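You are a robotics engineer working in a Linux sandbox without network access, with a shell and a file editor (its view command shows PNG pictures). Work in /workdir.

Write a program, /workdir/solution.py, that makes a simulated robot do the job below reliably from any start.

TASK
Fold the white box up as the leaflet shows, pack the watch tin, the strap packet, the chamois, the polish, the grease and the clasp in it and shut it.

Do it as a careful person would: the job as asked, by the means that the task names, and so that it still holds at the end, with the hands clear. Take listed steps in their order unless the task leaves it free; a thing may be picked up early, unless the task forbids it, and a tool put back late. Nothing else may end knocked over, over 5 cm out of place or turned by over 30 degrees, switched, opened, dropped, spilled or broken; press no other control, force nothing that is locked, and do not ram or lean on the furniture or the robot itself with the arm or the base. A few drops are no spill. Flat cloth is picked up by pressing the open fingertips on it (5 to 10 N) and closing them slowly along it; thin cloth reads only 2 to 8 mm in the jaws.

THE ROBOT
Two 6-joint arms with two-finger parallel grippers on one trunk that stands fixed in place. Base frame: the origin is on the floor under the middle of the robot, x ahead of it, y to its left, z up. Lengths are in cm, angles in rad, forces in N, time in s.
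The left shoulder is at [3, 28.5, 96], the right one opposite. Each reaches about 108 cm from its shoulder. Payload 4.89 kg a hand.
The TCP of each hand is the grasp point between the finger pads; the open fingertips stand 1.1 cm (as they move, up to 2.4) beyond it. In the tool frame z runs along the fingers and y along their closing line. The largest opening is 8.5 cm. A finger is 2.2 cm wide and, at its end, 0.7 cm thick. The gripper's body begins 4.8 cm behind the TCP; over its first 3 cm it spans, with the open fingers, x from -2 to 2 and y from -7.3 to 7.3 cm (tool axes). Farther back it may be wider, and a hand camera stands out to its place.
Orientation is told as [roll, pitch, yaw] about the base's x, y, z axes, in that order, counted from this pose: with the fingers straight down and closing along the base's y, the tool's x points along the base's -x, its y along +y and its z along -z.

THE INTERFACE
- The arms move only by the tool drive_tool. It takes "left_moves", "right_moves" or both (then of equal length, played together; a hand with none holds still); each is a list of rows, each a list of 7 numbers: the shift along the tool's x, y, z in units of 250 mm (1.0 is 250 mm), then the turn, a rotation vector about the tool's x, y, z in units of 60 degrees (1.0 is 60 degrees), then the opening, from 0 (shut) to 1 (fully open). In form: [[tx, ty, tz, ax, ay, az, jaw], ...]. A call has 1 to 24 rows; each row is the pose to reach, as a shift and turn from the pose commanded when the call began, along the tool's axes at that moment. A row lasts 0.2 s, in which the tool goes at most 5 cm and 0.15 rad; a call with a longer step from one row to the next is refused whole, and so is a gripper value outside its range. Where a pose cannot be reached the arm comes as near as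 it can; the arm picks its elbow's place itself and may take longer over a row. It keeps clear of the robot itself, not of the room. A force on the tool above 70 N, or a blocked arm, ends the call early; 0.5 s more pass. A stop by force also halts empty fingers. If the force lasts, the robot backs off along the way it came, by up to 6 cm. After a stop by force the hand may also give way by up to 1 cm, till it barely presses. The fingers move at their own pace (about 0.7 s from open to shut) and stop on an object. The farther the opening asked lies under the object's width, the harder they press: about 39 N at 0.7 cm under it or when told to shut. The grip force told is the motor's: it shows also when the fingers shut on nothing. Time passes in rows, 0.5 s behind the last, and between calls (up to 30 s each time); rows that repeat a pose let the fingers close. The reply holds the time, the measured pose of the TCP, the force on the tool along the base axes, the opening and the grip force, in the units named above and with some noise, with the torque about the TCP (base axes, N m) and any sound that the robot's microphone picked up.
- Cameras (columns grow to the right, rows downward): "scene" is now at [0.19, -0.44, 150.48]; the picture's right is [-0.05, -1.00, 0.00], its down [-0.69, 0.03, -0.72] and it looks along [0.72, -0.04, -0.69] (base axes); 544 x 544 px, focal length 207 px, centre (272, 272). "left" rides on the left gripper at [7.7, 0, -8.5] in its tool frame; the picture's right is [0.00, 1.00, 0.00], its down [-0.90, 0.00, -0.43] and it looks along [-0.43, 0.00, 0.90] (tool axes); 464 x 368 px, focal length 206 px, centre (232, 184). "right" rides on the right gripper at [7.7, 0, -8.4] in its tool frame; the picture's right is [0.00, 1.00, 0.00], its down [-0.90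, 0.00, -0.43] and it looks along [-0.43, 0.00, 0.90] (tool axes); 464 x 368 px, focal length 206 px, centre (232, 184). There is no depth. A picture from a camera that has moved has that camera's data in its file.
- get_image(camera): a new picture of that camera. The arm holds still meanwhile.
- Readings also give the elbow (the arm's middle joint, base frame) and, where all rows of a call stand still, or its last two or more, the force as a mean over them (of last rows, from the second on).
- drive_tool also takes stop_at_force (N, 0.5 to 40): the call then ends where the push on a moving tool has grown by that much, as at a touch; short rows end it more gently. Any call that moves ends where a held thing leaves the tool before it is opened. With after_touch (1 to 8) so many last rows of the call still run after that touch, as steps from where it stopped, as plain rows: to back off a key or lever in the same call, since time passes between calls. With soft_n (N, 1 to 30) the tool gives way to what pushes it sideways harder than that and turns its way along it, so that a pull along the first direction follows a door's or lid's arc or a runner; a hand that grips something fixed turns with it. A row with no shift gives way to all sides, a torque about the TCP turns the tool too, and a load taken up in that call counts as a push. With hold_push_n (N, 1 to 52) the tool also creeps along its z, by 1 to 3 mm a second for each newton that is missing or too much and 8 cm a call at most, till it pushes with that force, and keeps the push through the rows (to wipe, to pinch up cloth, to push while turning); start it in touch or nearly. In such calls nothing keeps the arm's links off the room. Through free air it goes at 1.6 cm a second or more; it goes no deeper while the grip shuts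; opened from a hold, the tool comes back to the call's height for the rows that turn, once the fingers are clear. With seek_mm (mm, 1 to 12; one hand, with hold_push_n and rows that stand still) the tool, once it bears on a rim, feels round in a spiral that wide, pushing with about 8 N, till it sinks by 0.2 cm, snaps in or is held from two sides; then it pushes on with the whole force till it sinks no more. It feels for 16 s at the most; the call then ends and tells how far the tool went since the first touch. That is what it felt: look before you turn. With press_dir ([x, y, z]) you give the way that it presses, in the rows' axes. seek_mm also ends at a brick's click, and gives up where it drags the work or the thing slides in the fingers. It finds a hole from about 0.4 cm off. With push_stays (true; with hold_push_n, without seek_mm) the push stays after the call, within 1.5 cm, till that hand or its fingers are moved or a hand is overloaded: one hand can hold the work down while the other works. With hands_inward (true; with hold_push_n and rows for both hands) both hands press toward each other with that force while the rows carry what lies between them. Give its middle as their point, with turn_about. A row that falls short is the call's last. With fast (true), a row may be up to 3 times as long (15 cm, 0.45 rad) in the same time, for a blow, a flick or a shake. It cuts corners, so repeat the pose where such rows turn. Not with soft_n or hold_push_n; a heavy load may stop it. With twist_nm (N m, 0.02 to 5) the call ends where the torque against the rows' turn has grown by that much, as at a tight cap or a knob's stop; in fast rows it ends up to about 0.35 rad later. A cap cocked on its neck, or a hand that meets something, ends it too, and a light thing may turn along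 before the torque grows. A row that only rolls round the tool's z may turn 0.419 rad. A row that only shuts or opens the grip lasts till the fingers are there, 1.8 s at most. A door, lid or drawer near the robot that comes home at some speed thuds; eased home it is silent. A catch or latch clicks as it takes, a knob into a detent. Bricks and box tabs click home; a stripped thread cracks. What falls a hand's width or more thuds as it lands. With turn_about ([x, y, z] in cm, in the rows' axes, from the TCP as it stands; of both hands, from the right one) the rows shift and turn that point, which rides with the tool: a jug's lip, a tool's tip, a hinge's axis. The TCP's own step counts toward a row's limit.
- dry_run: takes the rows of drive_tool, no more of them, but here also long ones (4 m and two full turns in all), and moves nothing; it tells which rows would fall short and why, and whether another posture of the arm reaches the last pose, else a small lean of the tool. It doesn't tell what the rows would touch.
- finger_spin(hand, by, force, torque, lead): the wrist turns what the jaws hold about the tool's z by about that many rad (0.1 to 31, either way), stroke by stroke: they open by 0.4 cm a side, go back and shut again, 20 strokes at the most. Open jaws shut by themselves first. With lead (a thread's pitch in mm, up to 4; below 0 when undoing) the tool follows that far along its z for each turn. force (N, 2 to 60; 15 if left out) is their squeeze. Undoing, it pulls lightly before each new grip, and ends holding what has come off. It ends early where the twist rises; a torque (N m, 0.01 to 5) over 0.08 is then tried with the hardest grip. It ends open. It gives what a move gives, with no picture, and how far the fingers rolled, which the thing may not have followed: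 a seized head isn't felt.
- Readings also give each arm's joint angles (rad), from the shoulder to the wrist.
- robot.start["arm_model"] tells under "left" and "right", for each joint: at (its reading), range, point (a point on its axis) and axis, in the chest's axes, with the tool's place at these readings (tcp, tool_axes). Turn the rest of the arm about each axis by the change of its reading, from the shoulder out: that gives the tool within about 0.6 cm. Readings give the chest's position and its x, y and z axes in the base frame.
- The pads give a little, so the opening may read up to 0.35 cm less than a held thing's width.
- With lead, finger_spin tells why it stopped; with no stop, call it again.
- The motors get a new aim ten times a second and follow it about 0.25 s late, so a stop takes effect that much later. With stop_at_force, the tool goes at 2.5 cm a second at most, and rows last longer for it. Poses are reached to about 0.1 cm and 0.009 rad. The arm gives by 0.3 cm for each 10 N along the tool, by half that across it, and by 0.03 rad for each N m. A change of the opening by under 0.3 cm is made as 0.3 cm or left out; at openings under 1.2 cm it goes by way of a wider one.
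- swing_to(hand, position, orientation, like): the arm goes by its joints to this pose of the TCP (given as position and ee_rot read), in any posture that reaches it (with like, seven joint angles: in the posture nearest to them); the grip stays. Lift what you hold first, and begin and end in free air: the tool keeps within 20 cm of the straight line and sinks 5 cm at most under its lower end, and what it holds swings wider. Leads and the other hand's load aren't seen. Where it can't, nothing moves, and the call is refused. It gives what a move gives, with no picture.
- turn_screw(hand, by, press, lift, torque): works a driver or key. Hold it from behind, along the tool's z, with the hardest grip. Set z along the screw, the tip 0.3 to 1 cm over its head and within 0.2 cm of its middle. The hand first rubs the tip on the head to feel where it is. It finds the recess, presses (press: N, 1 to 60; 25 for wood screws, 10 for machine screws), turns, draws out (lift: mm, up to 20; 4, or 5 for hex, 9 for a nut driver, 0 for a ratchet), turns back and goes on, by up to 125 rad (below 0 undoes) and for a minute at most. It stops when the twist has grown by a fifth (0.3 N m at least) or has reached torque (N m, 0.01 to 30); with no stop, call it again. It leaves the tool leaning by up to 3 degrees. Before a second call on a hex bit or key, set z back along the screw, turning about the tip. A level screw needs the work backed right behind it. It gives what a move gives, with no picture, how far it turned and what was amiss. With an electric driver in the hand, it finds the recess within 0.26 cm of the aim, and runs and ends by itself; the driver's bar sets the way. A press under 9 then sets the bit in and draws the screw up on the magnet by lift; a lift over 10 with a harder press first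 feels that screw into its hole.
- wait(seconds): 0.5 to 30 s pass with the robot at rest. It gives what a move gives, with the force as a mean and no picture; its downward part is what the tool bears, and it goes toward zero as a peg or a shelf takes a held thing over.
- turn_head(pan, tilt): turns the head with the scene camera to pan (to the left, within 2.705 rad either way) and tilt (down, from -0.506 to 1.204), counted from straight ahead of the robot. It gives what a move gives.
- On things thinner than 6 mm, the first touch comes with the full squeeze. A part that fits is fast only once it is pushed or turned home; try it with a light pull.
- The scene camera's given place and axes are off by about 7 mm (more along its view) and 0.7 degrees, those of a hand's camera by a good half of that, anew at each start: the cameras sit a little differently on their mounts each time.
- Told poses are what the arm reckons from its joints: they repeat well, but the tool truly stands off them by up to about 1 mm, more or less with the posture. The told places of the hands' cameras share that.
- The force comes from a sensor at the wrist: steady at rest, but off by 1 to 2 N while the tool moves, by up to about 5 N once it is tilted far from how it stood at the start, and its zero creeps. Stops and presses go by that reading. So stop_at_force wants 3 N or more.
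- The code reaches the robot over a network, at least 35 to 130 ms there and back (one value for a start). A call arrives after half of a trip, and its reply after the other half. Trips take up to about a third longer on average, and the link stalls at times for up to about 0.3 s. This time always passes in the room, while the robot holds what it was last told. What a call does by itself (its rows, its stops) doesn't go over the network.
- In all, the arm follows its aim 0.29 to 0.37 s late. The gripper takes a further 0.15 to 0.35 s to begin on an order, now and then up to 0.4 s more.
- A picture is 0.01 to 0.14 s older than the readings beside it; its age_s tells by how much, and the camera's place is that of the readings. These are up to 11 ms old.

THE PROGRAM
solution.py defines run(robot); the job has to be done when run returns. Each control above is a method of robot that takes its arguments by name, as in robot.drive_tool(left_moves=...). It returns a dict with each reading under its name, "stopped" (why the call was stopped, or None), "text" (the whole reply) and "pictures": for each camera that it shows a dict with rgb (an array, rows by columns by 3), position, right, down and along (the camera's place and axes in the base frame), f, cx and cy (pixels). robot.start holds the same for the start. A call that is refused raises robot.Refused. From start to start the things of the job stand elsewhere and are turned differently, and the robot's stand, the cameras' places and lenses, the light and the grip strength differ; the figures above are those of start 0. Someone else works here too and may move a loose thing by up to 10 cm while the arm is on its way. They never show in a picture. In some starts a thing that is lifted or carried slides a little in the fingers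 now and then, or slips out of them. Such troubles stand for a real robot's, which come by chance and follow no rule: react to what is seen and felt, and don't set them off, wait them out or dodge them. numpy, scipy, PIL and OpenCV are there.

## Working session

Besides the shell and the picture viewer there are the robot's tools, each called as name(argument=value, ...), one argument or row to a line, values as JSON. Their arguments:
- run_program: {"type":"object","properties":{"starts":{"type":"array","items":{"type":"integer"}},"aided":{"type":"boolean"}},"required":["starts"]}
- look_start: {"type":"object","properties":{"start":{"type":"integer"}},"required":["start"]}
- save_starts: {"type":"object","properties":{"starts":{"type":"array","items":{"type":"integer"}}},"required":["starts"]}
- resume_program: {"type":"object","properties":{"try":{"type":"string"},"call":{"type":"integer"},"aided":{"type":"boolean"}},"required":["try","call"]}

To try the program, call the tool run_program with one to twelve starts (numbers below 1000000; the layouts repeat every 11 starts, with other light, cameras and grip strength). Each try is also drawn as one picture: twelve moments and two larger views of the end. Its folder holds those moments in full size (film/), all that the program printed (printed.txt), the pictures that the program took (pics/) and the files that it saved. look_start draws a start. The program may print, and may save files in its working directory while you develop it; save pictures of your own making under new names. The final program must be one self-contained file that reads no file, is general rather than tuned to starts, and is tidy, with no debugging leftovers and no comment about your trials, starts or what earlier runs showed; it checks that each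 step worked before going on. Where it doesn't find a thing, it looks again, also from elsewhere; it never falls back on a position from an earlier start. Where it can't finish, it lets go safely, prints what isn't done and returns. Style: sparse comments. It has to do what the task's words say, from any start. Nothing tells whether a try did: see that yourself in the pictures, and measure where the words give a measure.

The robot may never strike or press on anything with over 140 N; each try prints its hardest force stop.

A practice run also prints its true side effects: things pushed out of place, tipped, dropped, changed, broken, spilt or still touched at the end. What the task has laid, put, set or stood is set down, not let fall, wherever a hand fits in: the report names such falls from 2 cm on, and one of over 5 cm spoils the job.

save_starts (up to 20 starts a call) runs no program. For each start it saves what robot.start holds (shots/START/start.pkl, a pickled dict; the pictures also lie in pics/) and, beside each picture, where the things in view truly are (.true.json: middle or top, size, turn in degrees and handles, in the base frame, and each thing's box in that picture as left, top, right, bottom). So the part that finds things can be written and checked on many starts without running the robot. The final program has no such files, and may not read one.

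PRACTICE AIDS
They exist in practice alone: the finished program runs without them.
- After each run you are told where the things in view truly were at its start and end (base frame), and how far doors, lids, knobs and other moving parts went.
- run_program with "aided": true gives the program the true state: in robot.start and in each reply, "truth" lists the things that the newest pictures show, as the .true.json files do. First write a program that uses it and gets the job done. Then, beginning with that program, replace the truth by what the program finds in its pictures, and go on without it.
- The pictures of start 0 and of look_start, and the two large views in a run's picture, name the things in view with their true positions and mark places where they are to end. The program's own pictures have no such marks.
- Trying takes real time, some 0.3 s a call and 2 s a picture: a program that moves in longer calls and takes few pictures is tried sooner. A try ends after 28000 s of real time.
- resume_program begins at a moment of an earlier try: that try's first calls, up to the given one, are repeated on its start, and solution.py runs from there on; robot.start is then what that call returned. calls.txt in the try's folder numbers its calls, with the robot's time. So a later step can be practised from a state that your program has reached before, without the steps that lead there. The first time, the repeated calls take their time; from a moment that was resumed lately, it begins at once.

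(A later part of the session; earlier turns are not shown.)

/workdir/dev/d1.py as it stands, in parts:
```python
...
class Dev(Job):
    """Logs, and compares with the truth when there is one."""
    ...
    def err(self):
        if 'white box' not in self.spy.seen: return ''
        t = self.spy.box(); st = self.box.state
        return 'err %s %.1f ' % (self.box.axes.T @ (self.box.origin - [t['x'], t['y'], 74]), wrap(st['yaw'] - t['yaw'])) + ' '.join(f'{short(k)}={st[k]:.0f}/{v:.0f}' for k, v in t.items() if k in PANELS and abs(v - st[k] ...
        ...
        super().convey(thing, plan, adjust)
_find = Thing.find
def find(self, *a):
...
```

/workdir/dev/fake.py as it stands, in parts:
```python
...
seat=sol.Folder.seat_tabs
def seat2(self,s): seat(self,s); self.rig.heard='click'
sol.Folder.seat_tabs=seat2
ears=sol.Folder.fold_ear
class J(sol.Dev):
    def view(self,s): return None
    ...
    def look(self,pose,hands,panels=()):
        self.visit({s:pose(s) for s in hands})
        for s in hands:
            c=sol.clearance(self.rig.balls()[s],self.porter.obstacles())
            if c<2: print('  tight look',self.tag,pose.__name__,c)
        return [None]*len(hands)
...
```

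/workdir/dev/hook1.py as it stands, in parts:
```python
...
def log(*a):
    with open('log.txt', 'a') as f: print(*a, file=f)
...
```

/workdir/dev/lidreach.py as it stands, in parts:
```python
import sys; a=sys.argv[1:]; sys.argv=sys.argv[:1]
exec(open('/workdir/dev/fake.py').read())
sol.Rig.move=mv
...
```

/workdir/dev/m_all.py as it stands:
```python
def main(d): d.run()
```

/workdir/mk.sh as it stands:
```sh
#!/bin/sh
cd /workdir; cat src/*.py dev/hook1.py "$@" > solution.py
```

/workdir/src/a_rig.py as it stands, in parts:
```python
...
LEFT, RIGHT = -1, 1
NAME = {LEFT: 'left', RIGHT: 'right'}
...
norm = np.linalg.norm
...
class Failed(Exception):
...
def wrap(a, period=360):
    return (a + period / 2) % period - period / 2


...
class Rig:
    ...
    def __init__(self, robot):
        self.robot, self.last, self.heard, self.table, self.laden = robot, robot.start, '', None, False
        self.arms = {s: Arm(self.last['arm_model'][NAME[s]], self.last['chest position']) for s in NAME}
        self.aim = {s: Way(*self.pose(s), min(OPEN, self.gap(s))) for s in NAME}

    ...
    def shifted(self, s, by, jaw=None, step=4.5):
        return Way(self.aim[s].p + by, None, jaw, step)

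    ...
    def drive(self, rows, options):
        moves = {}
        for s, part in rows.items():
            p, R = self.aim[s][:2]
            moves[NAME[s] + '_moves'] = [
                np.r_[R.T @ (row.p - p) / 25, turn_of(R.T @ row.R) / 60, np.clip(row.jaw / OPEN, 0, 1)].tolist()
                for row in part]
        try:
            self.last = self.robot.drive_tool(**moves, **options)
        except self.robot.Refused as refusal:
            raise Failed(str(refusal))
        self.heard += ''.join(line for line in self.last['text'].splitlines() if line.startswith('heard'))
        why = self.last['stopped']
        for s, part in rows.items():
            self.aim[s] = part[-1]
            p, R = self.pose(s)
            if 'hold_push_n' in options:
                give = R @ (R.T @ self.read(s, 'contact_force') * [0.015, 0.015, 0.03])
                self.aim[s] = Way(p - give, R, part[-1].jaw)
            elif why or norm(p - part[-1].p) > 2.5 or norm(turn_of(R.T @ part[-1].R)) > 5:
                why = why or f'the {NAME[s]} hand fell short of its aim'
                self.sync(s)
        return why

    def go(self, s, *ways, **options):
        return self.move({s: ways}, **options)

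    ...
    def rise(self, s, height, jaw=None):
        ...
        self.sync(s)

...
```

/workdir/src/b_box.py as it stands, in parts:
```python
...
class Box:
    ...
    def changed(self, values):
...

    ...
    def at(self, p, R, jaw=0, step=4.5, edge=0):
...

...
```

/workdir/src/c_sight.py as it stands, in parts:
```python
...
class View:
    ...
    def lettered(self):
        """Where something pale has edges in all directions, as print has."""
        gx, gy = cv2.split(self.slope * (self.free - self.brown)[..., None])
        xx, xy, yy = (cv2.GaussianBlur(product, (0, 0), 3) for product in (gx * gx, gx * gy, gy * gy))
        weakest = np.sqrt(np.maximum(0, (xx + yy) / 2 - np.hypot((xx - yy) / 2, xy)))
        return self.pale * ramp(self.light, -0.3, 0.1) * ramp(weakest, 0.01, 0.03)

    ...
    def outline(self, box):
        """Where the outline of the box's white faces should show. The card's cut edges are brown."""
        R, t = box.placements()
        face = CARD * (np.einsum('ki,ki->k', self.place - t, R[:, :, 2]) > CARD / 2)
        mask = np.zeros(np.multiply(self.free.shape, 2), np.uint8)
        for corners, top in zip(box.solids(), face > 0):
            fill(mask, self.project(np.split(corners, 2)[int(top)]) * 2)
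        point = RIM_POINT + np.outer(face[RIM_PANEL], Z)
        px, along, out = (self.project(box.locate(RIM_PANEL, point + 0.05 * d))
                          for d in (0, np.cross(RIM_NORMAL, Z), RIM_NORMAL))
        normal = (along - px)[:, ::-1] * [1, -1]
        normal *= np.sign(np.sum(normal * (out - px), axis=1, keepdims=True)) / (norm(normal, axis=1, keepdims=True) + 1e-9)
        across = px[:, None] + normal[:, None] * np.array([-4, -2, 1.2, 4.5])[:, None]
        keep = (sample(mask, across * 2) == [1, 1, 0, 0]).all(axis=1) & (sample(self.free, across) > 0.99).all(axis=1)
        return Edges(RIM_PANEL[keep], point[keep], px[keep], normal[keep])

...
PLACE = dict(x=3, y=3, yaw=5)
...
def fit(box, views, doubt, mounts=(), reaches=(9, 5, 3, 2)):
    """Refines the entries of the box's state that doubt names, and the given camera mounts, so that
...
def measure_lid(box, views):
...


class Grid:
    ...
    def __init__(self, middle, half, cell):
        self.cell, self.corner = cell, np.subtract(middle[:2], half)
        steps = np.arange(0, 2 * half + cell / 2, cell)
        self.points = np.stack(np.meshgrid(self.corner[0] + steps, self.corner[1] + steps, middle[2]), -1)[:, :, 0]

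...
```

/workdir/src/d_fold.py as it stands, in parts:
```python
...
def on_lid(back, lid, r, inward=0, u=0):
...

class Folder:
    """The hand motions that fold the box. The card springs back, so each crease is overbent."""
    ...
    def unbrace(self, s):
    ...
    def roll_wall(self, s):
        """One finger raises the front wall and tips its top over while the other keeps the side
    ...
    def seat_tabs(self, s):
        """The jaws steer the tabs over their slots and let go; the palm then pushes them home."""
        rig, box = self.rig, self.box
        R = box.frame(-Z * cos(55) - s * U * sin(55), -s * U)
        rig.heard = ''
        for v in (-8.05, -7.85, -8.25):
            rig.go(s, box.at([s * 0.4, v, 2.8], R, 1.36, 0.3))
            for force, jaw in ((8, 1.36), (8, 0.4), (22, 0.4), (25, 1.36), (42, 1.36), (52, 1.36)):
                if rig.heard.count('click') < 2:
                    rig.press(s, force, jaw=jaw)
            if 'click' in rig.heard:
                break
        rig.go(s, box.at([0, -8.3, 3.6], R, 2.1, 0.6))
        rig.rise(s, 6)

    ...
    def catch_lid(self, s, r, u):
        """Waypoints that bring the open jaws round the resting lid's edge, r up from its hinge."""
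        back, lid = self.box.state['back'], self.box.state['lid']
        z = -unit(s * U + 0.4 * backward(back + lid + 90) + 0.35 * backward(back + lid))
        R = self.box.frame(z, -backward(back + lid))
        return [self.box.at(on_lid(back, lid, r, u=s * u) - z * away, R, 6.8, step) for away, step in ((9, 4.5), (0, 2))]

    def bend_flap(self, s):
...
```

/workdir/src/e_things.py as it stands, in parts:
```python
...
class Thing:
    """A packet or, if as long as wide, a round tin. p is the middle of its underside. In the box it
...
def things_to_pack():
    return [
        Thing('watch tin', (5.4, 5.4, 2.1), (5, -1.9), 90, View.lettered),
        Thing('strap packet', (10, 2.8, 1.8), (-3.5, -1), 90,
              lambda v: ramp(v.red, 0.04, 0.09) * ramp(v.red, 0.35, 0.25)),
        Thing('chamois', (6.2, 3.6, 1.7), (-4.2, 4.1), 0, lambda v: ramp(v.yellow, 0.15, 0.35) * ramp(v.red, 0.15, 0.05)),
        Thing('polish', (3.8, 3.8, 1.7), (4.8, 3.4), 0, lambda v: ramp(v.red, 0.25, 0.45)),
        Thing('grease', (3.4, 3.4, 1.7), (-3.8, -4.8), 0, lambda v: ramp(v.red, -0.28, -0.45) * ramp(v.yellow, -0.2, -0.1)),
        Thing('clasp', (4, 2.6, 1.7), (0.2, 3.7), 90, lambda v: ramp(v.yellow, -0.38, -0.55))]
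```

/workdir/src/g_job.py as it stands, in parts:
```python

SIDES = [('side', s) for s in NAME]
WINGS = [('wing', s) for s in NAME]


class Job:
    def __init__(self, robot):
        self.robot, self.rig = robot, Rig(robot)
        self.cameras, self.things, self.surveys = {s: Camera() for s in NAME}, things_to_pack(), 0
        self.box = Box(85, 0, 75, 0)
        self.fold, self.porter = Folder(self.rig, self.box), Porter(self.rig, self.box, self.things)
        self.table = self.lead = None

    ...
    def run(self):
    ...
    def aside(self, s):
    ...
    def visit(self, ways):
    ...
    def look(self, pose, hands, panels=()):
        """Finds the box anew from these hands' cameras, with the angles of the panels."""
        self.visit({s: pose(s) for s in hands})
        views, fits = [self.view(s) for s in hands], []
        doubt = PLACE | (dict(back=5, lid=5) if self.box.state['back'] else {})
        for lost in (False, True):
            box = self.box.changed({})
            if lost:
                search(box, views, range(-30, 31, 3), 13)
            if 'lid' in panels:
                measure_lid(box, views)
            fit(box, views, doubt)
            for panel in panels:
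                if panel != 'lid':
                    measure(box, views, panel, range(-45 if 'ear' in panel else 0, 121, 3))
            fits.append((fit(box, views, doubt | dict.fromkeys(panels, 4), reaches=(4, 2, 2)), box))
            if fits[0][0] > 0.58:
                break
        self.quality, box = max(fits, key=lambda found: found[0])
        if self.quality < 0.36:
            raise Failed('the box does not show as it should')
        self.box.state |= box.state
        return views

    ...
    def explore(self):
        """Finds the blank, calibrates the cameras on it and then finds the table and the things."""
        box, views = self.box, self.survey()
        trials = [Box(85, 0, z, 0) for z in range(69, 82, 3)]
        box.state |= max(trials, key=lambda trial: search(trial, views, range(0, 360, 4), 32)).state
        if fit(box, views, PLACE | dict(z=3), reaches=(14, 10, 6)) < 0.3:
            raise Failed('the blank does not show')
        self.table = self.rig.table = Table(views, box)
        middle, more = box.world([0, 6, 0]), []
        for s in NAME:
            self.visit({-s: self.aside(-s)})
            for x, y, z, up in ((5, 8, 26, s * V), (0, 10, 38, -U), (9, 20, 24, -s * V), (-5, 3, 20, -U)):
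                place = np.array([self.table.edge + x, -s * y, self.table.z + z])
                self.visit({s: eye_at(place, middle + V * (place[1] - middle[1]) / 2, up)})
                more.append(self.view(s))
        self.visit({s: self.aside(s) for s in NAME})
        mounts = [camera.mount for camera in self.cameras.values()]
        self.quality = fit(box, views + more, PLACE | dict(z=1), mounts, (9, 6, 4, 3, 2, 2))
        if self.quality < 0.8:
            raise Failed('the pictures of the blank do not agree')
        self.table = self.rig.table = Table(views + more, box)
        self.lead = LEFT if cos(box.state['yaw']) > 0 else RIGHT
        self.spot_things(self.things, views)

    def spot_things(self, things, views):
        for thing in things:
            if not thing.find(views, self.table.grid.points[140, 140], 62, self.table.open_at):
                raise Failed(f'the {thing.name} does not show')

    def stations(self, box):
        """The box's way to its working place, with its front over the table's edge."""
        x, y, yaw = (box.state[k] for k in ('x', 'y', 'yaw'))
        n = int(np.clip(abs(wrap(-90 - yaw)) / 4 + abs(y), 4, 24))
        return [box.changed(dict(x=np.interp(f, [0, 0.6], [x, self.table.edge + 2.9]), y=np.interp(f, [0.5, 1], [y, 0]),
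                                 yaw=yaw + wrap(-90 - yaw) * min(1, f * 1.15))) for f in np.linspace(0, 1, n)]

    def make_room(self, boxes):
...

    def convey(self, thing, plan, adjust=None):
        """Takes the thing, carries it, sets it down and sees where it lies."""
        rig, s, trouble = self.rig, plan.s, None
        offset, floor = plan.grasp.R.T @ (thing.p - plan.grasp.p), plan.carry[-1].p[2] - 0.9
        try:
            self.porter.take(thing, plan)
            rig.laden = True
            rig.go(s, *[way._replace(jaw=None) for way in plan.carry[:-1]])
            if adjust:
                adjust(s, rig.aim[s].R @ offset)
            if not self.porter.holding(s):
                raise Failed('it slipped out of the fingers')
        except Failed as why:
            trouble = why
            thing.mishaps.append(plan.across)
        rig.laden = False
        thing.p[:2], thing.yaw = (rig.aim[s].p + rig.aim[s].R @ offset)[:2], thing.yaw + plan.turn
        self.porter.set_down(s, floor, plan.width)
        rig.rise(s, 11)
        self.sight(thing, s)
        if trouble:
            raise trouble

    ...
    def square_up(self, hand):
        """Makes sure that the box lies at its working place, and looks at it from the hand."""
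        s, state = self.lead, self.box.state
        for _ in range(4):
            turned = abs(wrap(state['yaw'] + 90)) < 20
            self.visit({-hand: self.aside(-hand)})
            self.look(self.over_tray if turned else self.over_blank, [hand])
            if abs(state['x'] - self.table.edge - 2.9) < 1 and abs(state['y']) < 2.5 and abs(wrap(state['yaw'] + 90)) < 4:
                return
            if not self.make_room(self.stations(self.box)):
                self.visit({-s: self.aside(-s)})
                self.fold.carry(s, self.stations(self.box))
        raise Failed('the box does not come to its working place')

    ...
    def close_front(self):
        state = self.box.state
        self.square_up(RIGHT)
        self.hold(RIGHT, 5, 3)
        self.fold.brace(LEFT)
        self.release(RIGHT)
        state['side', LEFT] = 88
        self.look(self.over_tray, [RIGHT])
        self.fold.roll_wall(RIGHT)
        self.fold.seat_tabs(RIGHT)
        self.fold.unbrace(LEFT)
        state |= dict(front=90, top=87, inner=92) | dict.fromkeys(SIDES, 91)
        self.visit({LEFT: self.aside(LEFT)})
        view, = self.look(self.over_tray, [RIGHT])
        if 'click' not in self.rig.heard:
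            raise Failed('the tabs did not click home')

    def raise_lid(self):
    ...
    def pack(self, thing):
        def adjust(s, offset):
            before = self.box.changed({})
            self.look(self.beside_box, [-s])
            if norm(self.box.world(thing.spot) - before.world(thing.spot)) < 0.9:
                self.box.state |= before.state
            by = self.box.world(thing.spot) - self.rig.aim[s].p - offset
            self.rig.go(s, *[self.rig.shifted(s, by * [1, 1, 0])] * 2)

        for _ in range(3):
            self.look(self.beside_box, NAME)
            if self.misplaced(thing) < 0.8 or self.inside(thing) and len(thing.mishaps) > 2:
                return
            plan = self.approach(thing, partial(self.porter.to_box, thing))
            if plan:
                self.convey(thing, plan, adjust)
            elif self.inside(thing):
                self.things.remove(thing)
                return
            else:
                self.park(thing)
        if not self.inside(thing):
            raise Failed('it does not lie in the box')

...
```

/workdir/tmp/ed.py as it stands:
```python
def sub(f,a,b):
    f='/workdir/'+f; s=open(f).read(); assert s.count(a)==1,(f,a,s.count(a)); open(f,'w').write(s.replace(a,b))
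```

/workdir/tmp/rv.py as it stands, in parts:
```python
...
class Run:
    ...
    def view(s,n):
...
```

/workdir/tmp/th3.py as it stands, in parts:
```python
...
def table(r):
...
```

```bash
cd /workdir; cat > tmp/lidchk.py <<'E'
import sys; sys.path[:0]=['/workdir/tmp']
from rv import *
for name in sorted(glob.glob('/workdir/runs/05[13]_*')):
    r=Run(name.split('/')[-1]); ns=sorted(r.meta)
    out=[]
    for a,b in zip(ns,ns[1:]):
        m=r.meta[a]
        if b==a+1 and m['tag'] in('raise the back wall and the lid','bend the flap','fold in the wings','shut the lid') and m['box']['back']>0:
            box=r.box(a); vs=[r.view(a),r.view(b)]
            measure_lid(box,vs); q=fit(box,vs,PLACE|dict(back=5,lid=5)); q=fit(box,vs,PLACE|dict(back=5,lid=5),reaches=(4,2,2))
            T={**m['truth'],**r.meta[b]['truth']}
            tb,tl=(T.get('white box '+k,{}).get('now',np.nan) for k in('back wall','lid'))
            out.append('%d: %.0f/%.0f %.0f/%.0f q%.2f'%(a,box.state['back'],tb,box.state['lid'],tl,q))
    print(name[-10:],' | '.join(out))
E
timeout 570 python3 tmp/lidchk.py
```

```text
051_start1 247: 42/nan 31/32 q0.83 | 250: 42/nan 32/32 q0.84 | 260: 41/nan 32/32 q0.73 | 263: 41/nan 32/32 q0.73 | 284: 40/nan 34/33 q0.69 | 424: 40/nan 34/33 q0.72 | 438: 87/nan 94/nan q0.83
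51_start10 307: 43/nan 34/33 q0.85 | 310: 42/nan 35/33 q0.80 | 320: 43/nan 33/34 q0.81 | 323: 43/nan 34/34 q0.75 | 343: 41/nan 35/34 q0.76 | 534: 41/nan 35/34 q0.74 | 548: 87/nan 93/nan q0.97
051_start6 200: 41/nan 32/32 q0.81 | 203: 41/nan 32/32 q0.81 | 213: 40/nan 32/31 q0.71 | 216: 39/nan 32/31 q0.74 | 236: 41/nan 35/33 q0.69 | 378: 40/nan 35/33 q0.71 | 392: 88/nan 94/93 q0.83
051_start9 215: 42/nan 32/32 q0.82 | 218: 43/nan 31/32 q0.80 | 228: 41/nan 30/31 q0.77 | 231: 40/nan 31/31 q0.75 | 251: 42/nan 33/32 q0.75 | 391: 42/nan 34/32 q0.73 | 405: 88/nan 94/94 q0.86
3_start110 209: 42/nan 31/31 q0.92 | 212: 42/nan 31/31 q0.93 | 222: 42/nan 31/31 q0.83 | 225: 42/nan 31/31 q0.83 | 245: 41/nan 33/32 q0.78 | 363: 41/nan 33/32 q0.74 | 377: 88/nan 93/94 q0.93
3_start112 208: 42/nan 34/33 q0.80 | 211: 42/nan 34/33 q0.82 | 221: 42/nan 33/33 q0.74 | 224: 40/nan 35/33 q0.73 | 244: 39/nan 37/34 q0.72 | 362: 39/nan 37/34 q0.71 | 376: 88/nan 93/nan q0.86
3_start113 224: 42/nan 36/34 q0.79 | 227: 42/nan 35/34 q0.84 | 237: 43/nan 35/34 q0.82 | 240: 42/nan 35/34 q0.75 | 260: 40/nan 37/34 q0.72 | 378: 40/nan 37/34 q0.75 | 392: 87/nan 94/93 q0.94 | 397: 87/nan 94/93 q0.91 | 411: 87/nan 94/93 q0.93 | 416: 87/nan 94/93 q0.89 | 430: 87/nan 94/93 q0.92
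3_start114 200: 40/nan 31/31 q0.85 | 203: 40/nan 32/31 q0.83 | 213: 40/nan 32/31 q0.78 | 216: 41/nan 32/31 q0.77 | 236: 41/nan 33/32 q0.70
3_start115 212: 41/nan 34/33 q0.87 | 215: 41/nan 34/33 q0.86 | 225: 41/nan 34/33 q0.79 | 228: 42/nan 34/33 q0.79 | 249: 41/nan 36/34 q0.78 | 367: 40/nan 36/34 q0.78 | 381: 88/nan 94/93 q0.89
3_start117 212: 43/nan 29/31 q0.68 | 215: 43/nan 30/31 q0.67 | 225: 42/nan 31/31 q0.62 | 228: 42/nan 31/31 q0.65 | 249: 41/nan 32/32 q0.62 | 367: 41/nan 32/32 q0.58 | 381: 89/nan 92/nan q0.72
3_start118 227: 43/nan 32/33 q0.83 | 230: 42/nan 33/33 q0.88 | 240: 44/nan 33/33 q0.79 | 243: 44/nan 33/33 q0.85 | 263: 42/nan 35/34 q0.77 | 381: 41/nan 35/34 q0.80 | 395: 88/nan 95/94 q0.82
3_start119 209: 41/nan 35/33 q0.82 | 212: 42/nan 34/33 q0.79 | 222: 42/nan 34/33 q0.82 | 225: 41/nan 34/33 q0.81 | 245: 41/nan 36/34 q0.82 | 363: 41/nan 36/34 q0.82 | 377: 88/nan 94/93 q0.92
```

```bash
cd /workdir; python3 - <<'E'
import sys; sys.path.insert(0,'tmp')
from ed import sub
sub('src/g_job.py',"""WINGS = [('wing', s) for s in NAME]
""","""WINGS = [('wing', s) for s in NAME]
FRONT_LOCKED = dict(front=90, top=87, inner=92) | dict.fromkeys(SIDES, 91)
FRONT_SPRUNG = dict(front=52, top=42, inner=64) | dict.fromkeys(SIDES, 80)
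""")
sub('src/g_job.py',"""        self.fold.roll_wall(RIGHT)
        self.fold.seat_tabs(RIGHT)
        self.fold.unbrace(LEFT)
        state |= dict(front=90, top=87, inner=92) | dict.fromkeys(SIDES, 91)
        self.visit({LEFT: self.aside(LEFT)})
        view, = self.look(self.over_tray, [RIGHT])
        if 'click' not in self.rig.heard:
            raise Failed('the tabs did not click home')
""","""        self.rig.clicks = 0
        self.fold.roll_wall(RIGHT)
        state |= FRONT_SPRUNG
        self.fold.seat_tabs(RIGHT)
        self.fold.unbrace(LEFT)
        state |= FRONT_LOCKED if self.rig.clicks else {}
        self.visit({LEFT: self.aside(LEFT)})
        views = self.look(self.over_tray, [RIGHT])
        state |= max(FRONT_LOCKED, FRONT_SPRUNG, key=lambda angles: fit(self.box.changed(angles), views, PLACE))
        self.expect(['front'], 80, 100)
        if not self.rig.clicks:
            raise Failed('the tabs did not click home')
""")
sub('src/a_rig.py',"self.robot, self.last, self.heard, self.table, self.laden = robot, robot.start, '', None, False","self.robot, self.last = robot, robot.start\n        self.table, self.laden, self.clicks = None, False, 0")
sub('src/a_rig.py',"self.heard += ''.join(line for line in self.last['text'].splitlines() if line.startswith('heard'))","self.clicks += sum(line.count('click') for line in self.last['text'].splitlines() if line.startswith('heard'))")
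sub('src/d_fold.py',"        rig.heard = ''\n","")
sub('src/d_fold.py',"if rig.heard.count('click') < 2:","if rig.clicks < 2:")
sub('src/d_fold.py',"if 'click' in rig.heard:","if rig.clicks:")
sub('src/g_job.py',"""        self.quality, box = max(fits, key=lambda found: found[0])
        if self.quality < 0.36:""","""        share, box = max(fits, key=lambda found: found[0])
        if share < 0.36:""")
sub('src/g_job.py',"""        self.quality = fit(box, views + more, PLACE | dict(z=1), mounts, (9, 6, 4, 3, 2, 2))
        if self.quality < 0.8:""","""        if fit(box, views + more, PLACE | dict(z=1), mounts, (9, 6, 4, 3, 2, 2)) < 0.8:""")
sub('src/g_job.py',"self.table.grid.points[140, 140]","self.table.grid.middle")
sub('src/c_sight.py',"self.cell, self.corner = cell, np.subtract(middle[:2], half)","self.middle, self.cell, self.corner = np.array(middle), cell, np.subtract(middle[:2], half)")
sub('src/c_sight.py',"(cv2.GaussianBlur(product, (0, 0), 3) for product in (gx * gx, gx * gy, gy * gy))","(cv2.GaussianBlur(square, (0, 0), 3) for square in (gx * gx, gx * gy, gy * gy))")
# dev
sub('dev/d1.py',"_find = Thing.find","""_fit = fit
Q = []
def fit(*a, **k):
    Q.append(_fit(*a, **k)); return Q[-1]
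Dev.quality = property(lambda self: Q[-1] if Q else 0, lambda self, v: None)
_expect = Dev.expect
def expect(self, panels, *a):
    if panels == ['front']: log('  front q', np.array(Q[-2:]), 'clicks', self.rig.clicks, self.err())
    _expect(self, panels, *a)
Dev.expect = expect
_find = Thing.find""")
sub('dev/fake.py',"self.rig.heard='click'","self.rig.clicks=2")
sub('dev/fake.py',"ears=sol.Folder.fold_ear\n","sol.fit=lambda *a,**k: 1\n")
E
cat > dev/m_spring.py <<'E'
_seat = Folder.seat_tabs
def seat(self, s):
    Folder.seat_tabs = _seat
    self.rig.go(s, self.rig.shifted(s, Z * 0.8, 2.6, 0.6)); self.rig.rise(s, 6); log('  skipped seat, clicks', self.rig.clicks)
Folder.seat_tabs = seat
def main(d):
    d.upto = 7; d.run()
E
grep -h -B3 -A3 heard runs/053_start11[05]/log.txt | head -60; awk 'length>120{print FILENAME": "FNR": "length}' src/*.py
```

```text
  stopped 156 stopped in row 1 (right hand): the held thing left the tool; the commanded 
  stopped 157 stopped in row 1 (right hand): the held thing left the tool; the commanded 
  stopped 158 stopped in row 1 (right hand): the held thing left the tool; the commanded 
   heard: click, click
  stopped 184 stopped in row 4 (left hand): the held thing left the tool; the commanded p
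 look 188 over_tray q 0.79 63.3 0.3 269.3 err [0.11 0.03 0.01] 0.1 top=87/92 inner=92/87 ELf=84/90 ERf=84/90
== raise the back wall and the lid call 188 t 380.8 cpu 18
--
  stopped 166 stopped in row 1 (right hand): the held thing left the tool; the commanded 
  stopped 167 stopped in row 1 (right hand): the held thing left the tool; the commanded 
  stopped 168 stopped in row 1 (right hand): the held thing left the tool; the commanded 
   heard: click, click
  stopped 187 stopped in row 4 (left hand): the held thing left the tool; the commanded p
 look 191 over_tray q 0.85 68.1 0.0 270.6 err [ 0.07 -0.06  0.12] -0.2 ERf=84/90
== raise the back wall and the lid call 191 t 386.5 cpu 18
src/c_sight.py: 104: 124
src/d_fold.py: 235: 121
src/e_things.py: 107: 122
src/e_things.py: 109: 124
src/g_job.py: 277: 122
```

```bash
cd /workdir; ./mk.sh dev/d1.py dev/m_all.py; python3 dev/fake.py 1 | tail -2; ./mk.sh dev/d1.py dev/m_spring.py
```

```text
The box is folded, packed and shut.
t 591.5 calls 251 cpu 9
```

run_program(
  starts=[1,5],
  aided=true,
)

```text
start 1: the program ran to its end; ended at 467 s after 224 calls; force stops 0; side effects: none; picture: runs/054_start1/film.png
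truly, at the start (base frame, cm): white box middle [79.3, -3.1, 74.1], turned -17.0 degrees; watch tin middle [102.9, -35.8, 75.1], turned 122.0 degrees; white box inside top [79.4, -2.9, 74.3], turned -17.0 degrees; strap packet middle [63.5, -35.0, 74.9], turned -87.0 degrees; chamois middle [91.0, 44.4, 74.8], turned -1.0 degrees; polish middle [84.2, -29.7, 74.9], turned -79.0 degrees; grease middle [97.3, 32.4, 74.9], turned -74.0 degrees; clasp middle [81.0, 41.1, 74.8], turned 172.0 degrees; white box left lid wing middle [74.6, 21.2, 74.1], turned to 0.0 degrees (shut 90.0, open 0.0); white box left front ear middle [64.1, -10.2, 74.1], turned to -0.0 degrees (shut 90.0, open 0.0); white box inner wall middle [74.5, -18.9, 74.1], turned to -0.0 degrees (shut 90.0, open 0.0); white box left back ear middle [70.5, 11.1, 74.1], turned to 0.0 degrees (shut 90.0, open 0.0); white box wall top middle [75.3, -16.3, 74.1], turned to -0.0 degrees (shut 90.0, open 0.0); white box front wall middle [76.1, -13.7, 74.1], turned to -0.0 degrees (shut 90.0, open 0.0); white box lid middle [85.6, 17.6, 74.1], turned to 0.0 degrees (shut 90.0, open 0.0); white box lid flap middle [88.5, 27.3, 74.1], turned to 0.0 degrees (shut 90.0, open 0.0)
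truly, at the end (base frame, cm): white box middle [70.0, 0.1, 74.1], turned -91.0 degrees; watch tin middle [102.9, -35.8, 75.1], turned 122.0 degrees; white box inside top [70.2, 0.1, 74.3], turned -91.0 degrees; strap packet middle [63.5, -35.0, 74.9], turned -87.0 degrees; chamois middle [91.0, 44.4, 74.8], turned -1.0 degrees; polish middle [84.2, -29.7, 74.9], turned -79.0 degrees; grease middle [97.3, 32.4, 74.9], turned -74.0 degrees; clasp middle [81.0, 41.1, 74.8], turned 172.0 degrees; white box right lid wing middle [85.6, -11.8, 84.8], turned to 0.2 degrees (shut 90.0, open 0.0); white box left lid wing middle [86.1, 11.3, 84.8], turned to 1.5 degrees (shut 90.0, open 0.0); white box right side middle [69.8, -10.0, 76.6], turned to 89.2 degrees (shut 90.0, open 0.0); white box left side middle [70.3, 10.2, 76.6], turned to 91.6 degrees (shut 90.0, open 0.0); white box lid flap middle [89.7, -0.3, 93.8], turned to 0.0 degrees (shut 90.0, open 0.0); white box right back ear middle [78.2, -7.5, 76.6], turned to 89.1 degrees (shut 90.0, open 0.0); white box left back ear middle [78.6, 7.3, 76.5], turned to 87.8 degrees (shut 90.0, open 0.0); white box lid middle [85.8, -0.2, 84.5], turned to 32.1 degrees (shut 90.0, open 0.0)
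truly, parts that move: white box left lid wing turns from 90 (shut) to 0 (open) degrees: 0 at the start, 0 to 3.1 on the way, 1.5 at the end; white box left front ear turns from 90 (shut) to 0 (open) degrees: -0 at the start, -49.8 to 157 on the way, 89.6 at the end; white box inner wall turns from 90 (shut) to 0 (open) degrees: -0 at the start, -0 to 114.3 on the way, 91 at the end; white box left back ear turns from 90 (shut) to 0 (open) degrees: 0 at the start, -49.7 to 169.5 on the way, 87.8 at the end; white box wall top turns from 90 (shut) to 0 (open) degrees: -0 at the start, -0 to 89.9 on the way, 88.1 at the end; white box front wall turns from 90 (shut) to 0 (open) degrees: -0 at the start, -0 to 90.5 on the way, 89.4 at the end; white box lid turns from 90 (shut) to 0 (open) degrees: 0 at the start, -1.3 to 32.1 on the way, 32.1 at the end; white box lid flap turns from 90 (shut) to 0 (open) degrees: 0 at the start, 0 to 0 on the way, 0 at the end
Trying to roll the front wall over and lock it: the front stands at 52 degrees.
The box is folded, packed and shut.

start 5: the program ran to its end; ended at 544 s after 258 calls; force stops 0; side effects: none; picture: runs/054_start5/film.png
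truly, at the start (base frame, cm): white box middle [78.4, 0.1, 74.1], turned -14.0 degrees; watch tin middle [94.3, -27.8, 75.1], turned -13.0 degrees; white box inside top [78.5, 0.3, 74.3], turned -14.0 degrees; strap packet middle [79.2, -29.9, 74.9], turned 124.0 degrees; chamois middle [92.4, 44.6, 74.8], turned 43.0 degrees; polish middle [69.9, -30.1, 74.9], turned -115.0 degrees; grease middle [100.0, 31.4, 74.9], turned -34.0 degrees; clasp middle [67.0, 23.3, 74.8], turned 156.0 degrees; white box left lid wing middle [72.7, 24.3, 74.1], turned to 0.0 degrees (shut 90.0, open 0.0); white box lid flap middle [86.4, 30.9, 74.1], turned to 0.0 degrees (shut 90.0, open 0.0); white box inner wall middle [74.3, -15.8, 74.1], turned to -0.0 degrees (shut 90.0, open 0.0); white box lid middle [83.8, 21.1, 74.1], turned to 0.0 degrees (shut 90.0, open 0.0); white box left front ear middle [63.5, -7.6, 74.1], turned to -0.0 degrees (shut 90.0, open 0.0); white box left back ear middle [69.0, 13.9, 74.1], turned to 0.0 degrees (shut 90.0, open 0.0); white box wall top middle [75.0, -13.2, 74.1], turned to -0.0 degrees (shut 90.0, open 0.0); white box front wall middle [75.7, -10.6, 74.1], turned to -0.0 degrees (shut 90.0, open 0.0)
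truly, at the end (base frame, cm): white box middle [73.2, -0.2, 74.1], turned -90.0 degrees; watch tin middle [94.3, -27.8, 75.1], turned -13.0 degrees; white box inside top [73.4, -0.2, 74.3], turned -90.0 degrees; strap packet middle [79.2, -29.9, 74.9], turned 124.0 degrees; chamois middle [92.4, 44.6, 74.8], turned 43.0 degrees; polish middle [69.9, -30.1, 74.9], turned -115.0 degrees; grease middle [83.0, 40.5, 74.9], turned -21.0 degrees; clasp middle [70.4, 40.4, 74.8], turned 172.0 degrees; white box right lid wing middle [87.2, -11.7, 85.7], turned to 0.2 degrees (shut 90.0, open 0.0); white box left lid wing middle [87.1, 11.5, 85.7], turned to 1.5 degrees (shut 90.0, open 0.0); white box lid flap middle [89.3, -0.1, 95.3], turned to 0.0 degrees (shut 90.0, open 0.0); white box right side middle [73.3, -10.3, 76.6], turned to 89.8 degrees (shut 90.0, open 0.0); white box left side middle [73.2, 9.9, 76.6], turned to 91.6 degrees (shut 90.0, open 0.0); white box right back ear middle [81.6, -7.6, 76.6], turned to 90.1 degrees (shut 90.0, open 0.0); white box lid middle [87.1, -0.1, 85.4], turned to 34.0 degrees (shut 90.0, open 0.0); white box left back ear middle [81.5, 7.3, 76.5], turned to 89.9 degrees (shut 90.0, open 0.0)
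truly, parts that move: white box left lid wing turns from 90 (shut) to 0 (open) degrees: 0 at the start, 0 to 3 on the way, 1.5 at the end; white box lid flap turns from 90 (shut) to 0 (open) degrees: 0 at the start, 0 to 0 on the way, 0 at the end; white box inner wall turns from 90 (shut) to 0 (open) degrees: -0 at the start, -0 to 115.2 on the way, 85.2 at the end; white box lid turns from 90 (shut) to 0 (open) degrees: 0 at the start, -1.3 to 34 on the way, 34 at the end; white box left front ear turns from 90 (shut) to 0 (open) degrees: -0 at the start, -47.9 to 154.5 on the way, 89.6 at the end; white box left back ear turns from 90 (shut) to 0 (open) degrees: 0 at the start, -47.8 to 168.2 on the way, 89.9 at the end; white box wall top turns from 90 (shut) to 0 (open) degrees: -0 at the start, -0 to 94.5 on the way, 94 at the end; white box front wall turns from 90 (shut) to 0 (open) degrees: -0 at the start, -0.3 to 90.5 on the way, 89.4 at the end
Trying to set the grease aside: the jaws missed the grease.
Trying to roll the front wall over and lock it: the front stands at 52 degrees.
The box is folded, packed and shut.
```

```bash
cd /workdir; for r in 1 5; do sed -n '/== roll/,$p' runs/054_start$r/log.txt | grep -v "left the tool" | cut -c1-170; echo; done; sed -n '/== set the grease/,/== fold up the second/p' runs/054_start5/log.txt | cut -c1-170 | head -30
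```

```text
== roll the front wall over and lock it call 125 t 256.6 cpu 17
 look 128 over_tray q 0.88 62.8 0.1 269.6 err [ 0.01  0.06 -0.01] -0.1 
    touch 15 74.51 [-0.4  0.4  1.5]
 look 137 over_tray q 0.80 62.8 0.0 269.6 err [ 0.07  0.02 -0.01] -0.1 SL=88/92
  skipped seat, clicks 0
 look 157 over_tray q 0.83 62.8 0.1 269.4 err [ 0.03  0.05 -0.01] 0.1 inner=64/54
  front q [0.56 0.82] clicks 0 err [ 0.03  0.05 -0.01] 0.1 inner=64/54
FAILED the front stands at 52 degrees ['close_front:1461', 'expect:1616', 'expect:1261']
== roll the front wall over and lock it call 159 t 329.8 cpu 17
 look 162 over_tray q 0.84 62.9 0.1 269.4 err [ 0.01  0.08 -0.01] 0.1 inner=64/54
    touch 15 74.51 [-0.4 -0.4  1.2]
 look 171 over_tray q 0.77 63.0 0.1 269.3 err [ 0.01 -0.02 -0.01] 0.1 inner=64/54 SL=88/92 ELf=84/89
   heard: click, click
 look 202 over_tray q 0.81 63.1 0.3 269.5 err [ 0.03  0.06 -0.01] -0.2 ERf=84/90
  front q [0.81 0.54] clicks 2 err [ 0.03  0.06 -0.01] -0.2 ERf=84/90
== raise the back wall and the lid call 202 t 422.3 cpu 18
 look 205 over_tray q 0.77 63.1 0.3 269.5 err [ 0.03  0.07 -0.01] -0.2 ERf=84/90
 look 224 beside_box q 0.84 70.1 0.2 268.7 lid=32 back=36 err [-0.08  0.09 -0.01] -0.3 
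end 224 467.2 cpu 21

== roll the front wall over and lock it call 162 t 326.6 cpu 19
 look 165 over_tray q 0.89 68.0 -0.1 270.5 err [ 0.06  0.1  -0.05] 0.2 
    touch 15 74.55 [0.7 0.4 1.6]
 look 174 over_tray q 0.80 68.2 -0.1 270.4 err [-0.    0.09 -0.05] 0.1 SL=88/92
  skipped seat, clicks 0
 look 192 over_tray q 0.86 68.0 -0.2 270.8 err [ 0.03 -0.05 -0.05] -0.3 inner=64/55
  front q [0.53 0.86] clicks 0 err [ 0.03 -0.05 -0.05] -0.3 inner=64/55
FAILED the front stands at 52 degrees ['close_front:1461', 'expect:1616', 'expect:1261']
== roll the front wall over and lock it call 194 t 399.5 cpu 20
 look 197 over_tray q 0.86 68.0 -0.2 270.8 err [ 0.03 -0.07 -0.05] -0.3 inner=64/55
    touch 15 74.55 [0.9 0.7 1.4]
 look 206 over_tray q 0.79 68.2 -0.3 270.7 err [-0.04 -0.08 -0.05] -0.1 inner=64/55 SL=88/92 ELf=84/89
   heard: click, click
 look 236 over_tray q 0.84 68.3 -0.1 271.0 err [-0.01 -0.03 -0.05] -0.1 ERf=84/90
  front q [0.84 0.57] clicks 2 err [-0.01 -0.03 -0.05] -0.1 ERf=84/90
== raise the back wall and the lid call 236 t 494.1 cpu 21
 look 239 over_tray q 0.79 68.3 -0.1 271.0 err [ 0.05 -0.01 -0.05] -0.1 ERf=84/90
 look 258 beside_box q 0.80 73.3 -0.1 270.3 lid=33 back=44 err [-0.08  0.09 -0.05] 0.3 
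end 258 543.4 cpu 23

== set the grease aside call 34 t 59.2 cpu 14
   grease 36 score 0.64 [100.05  31.5   73.95] [0.05 0.1 ] 0 
   convey left tilt 20 jaw 6.0 turn 5 to [82.5  40.45 76.82] 4
    grip 1.03 0.0
    grip 1.03 0.0
   grease 48 score 0.74 [105.75  27.2   73.95] [-0.15  0.3 ] 0 
FAILED the jaws missed the grease ['park:1319', 'convey:1607', 'convey:1374', 'convey:1358', 'take:1129']
== set the grease aside call 53 t 90.0 cpu 14
   grease 55 score 0.78 [106.05  27.    73.95] [0.15 0.1 ] 0 
   convey left tilt 35 jaw 6.0 turn 7 to [82.23 40.82 76.8 ] 4
    grip 3.4 18.0
    grip 3.4 18.3
    grip 3.4 18.3
   grease 63 score 0.77 [83.1  40.6  73.95] [0.1 0.1] 0 
== set the clasp aside call 64 t 114.5 cpu 15
   clasp 66 score 1.00 [67.1  23.4  73.95] [0.1 0.1] 0 
   convey left tilt 0 jaw 5.2 turn 16 to [70.5  40.5  76.66] 4
    grip 2.6 17.0
    grip 2.6 17.7
    grip 2.6 17.7
   clasp 74 score 0.93 [70.4  40.6  73.95] [0.  0.2] 2 
 look 78 over_blank q 1.00 78.5 0.2 345.5 err [ 0.09  0.09 -0.05] -0.3 
    touch 15 74.55 [0.8 0.  1.5]
 look 85 over_blank q 1.00 74.5 0.3 343.4 err [ 0.05  0.12 -0.05] 0.1 
    touch 15 74.55 [-0.3  0.3  1.8]
 look 92 over_blank q 1.00 73.6 0.3 343.0 err [ 0.01  0.05 -0.05] -0.1 
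    touch 28 74.8 [0.8 0.1 1.6]
 look 98 over_blank q 1.00 73.7 0.4 343.1 err [ 0.04  0.1  -0.05] -0.0 
 look 103 over_blank q 0.86 74.1 0.4 341.9 SL=79 err [ 0.07  0.08 -0.05] -0.1 
== fold up the second side call 104 t 194.3 cpu 17
```

```bash
cd /workdir; python3 - <<'E'
import sys; sys.path.insert(0,'tmp')
from ed import sub
sub('src/g_job.py',"inner=64","inner=57")
sub('src/c_sight.py',"""        normal *= np.sign(np.sum(normal * (out - px), axis=1, keepdims=True)) / (norm(normal, axis=1, keepdims=True) + 1e-9)
""","""        normal *= (np.sign(np.sum(normal * (out - px), axis=1)) / (norm(normal, axis=1) + 1e-9))[:, None]
""")
sub('src/d_fold.py',"""        return [self.box.at(on_lid(back, lid, r, u=s * u) - z * away, R, 6.8, step) for away, step in ((9, 4.5), (0, 2))]
""","""        p = on_lid(back, lid, r, u=s * u)
        return [self.box.at(p - z * 9, R, 6.8), self.box.at(p, R, 6.8, 2)]
""")
sub('src/e_things.py',"""(-4.2, 4.1), 0, lambda""","""(-4.2, 4.1), 0,
              lambda""")
sub('src/e_things.py',"""(-3.8, -4.8), 0, lambda""","""(-3.8, -4.8), 0,
              lambda""")
sub('src/g_job.py',"""            if abs(state['x'] - self.table.edge - 2.9) < 1 and abs(state['y']) < 2.5 and abs(wrap(state['yaw'] + 90)) < 4:
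                return
""","""            off = state['x'] - self.table.edge - WORKING_INSET, state['y'], wrap(state['yaw'] + 90)
            if (np.abs(off) < (1, 2.5, 4)).all():
                return
""")
sub('src/g_job.py',"""        return [box.changed(dict(x=np.interp(f, [0, 0.6], [x, self.table.edge + 2.9]), y=np.interp(f, [0.5, 1], [y, 0]),
                                 yaw=yaw + wrap(-90 - yaw) * min(1, f * 1.15))) for f in np.linspace(0, 1, n)]
""","""        return [box.changed(dict(x=np.interp(f, [0, 0.6], [x, self.table.edge + WORKING_INSET]),
                                 y=np.interp(f, [0.5, 1], [y, 0]), yaw=yaw + wrap(-90 - yaw) * min(1, f * 1.15)))
                for f in np.linspace(0, 1, n)]
""")
sub('src/g_job.py',"SIDES = [","WORKING_INSET = 2.9\nSIDES = [")
sub('src/g_job.py',"def convey(self, thing, plan, adjust=None):","def convey(self, thing, plan, line_up=None):")
sub('src/g_job.py',"""            if adjust:
                adjust(s, rig""","""            if line_up:
                line_up(s, rig""")
sub('src/g_job.py',"def adjust(s, offset):","def line_up(s, offset):")
sub('src/g_job.py',"self.convey(thing, plan, adjust)","self.convey(thing, plan, line_up)")
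sub('src/g_job.py',"self.table = self.lead = None","self.table = self.lead = self.room = None")
E
awk 'length>120{print FILENAME": "FNR": "length}' src/*.py; ./mk.sh dev/d1.py dev/m_all.py; python3 dev/fake.py 3 | tail -2
```

```text
The box is folded, packed and shut.
t 626.5 calls 271 cpu 9
```

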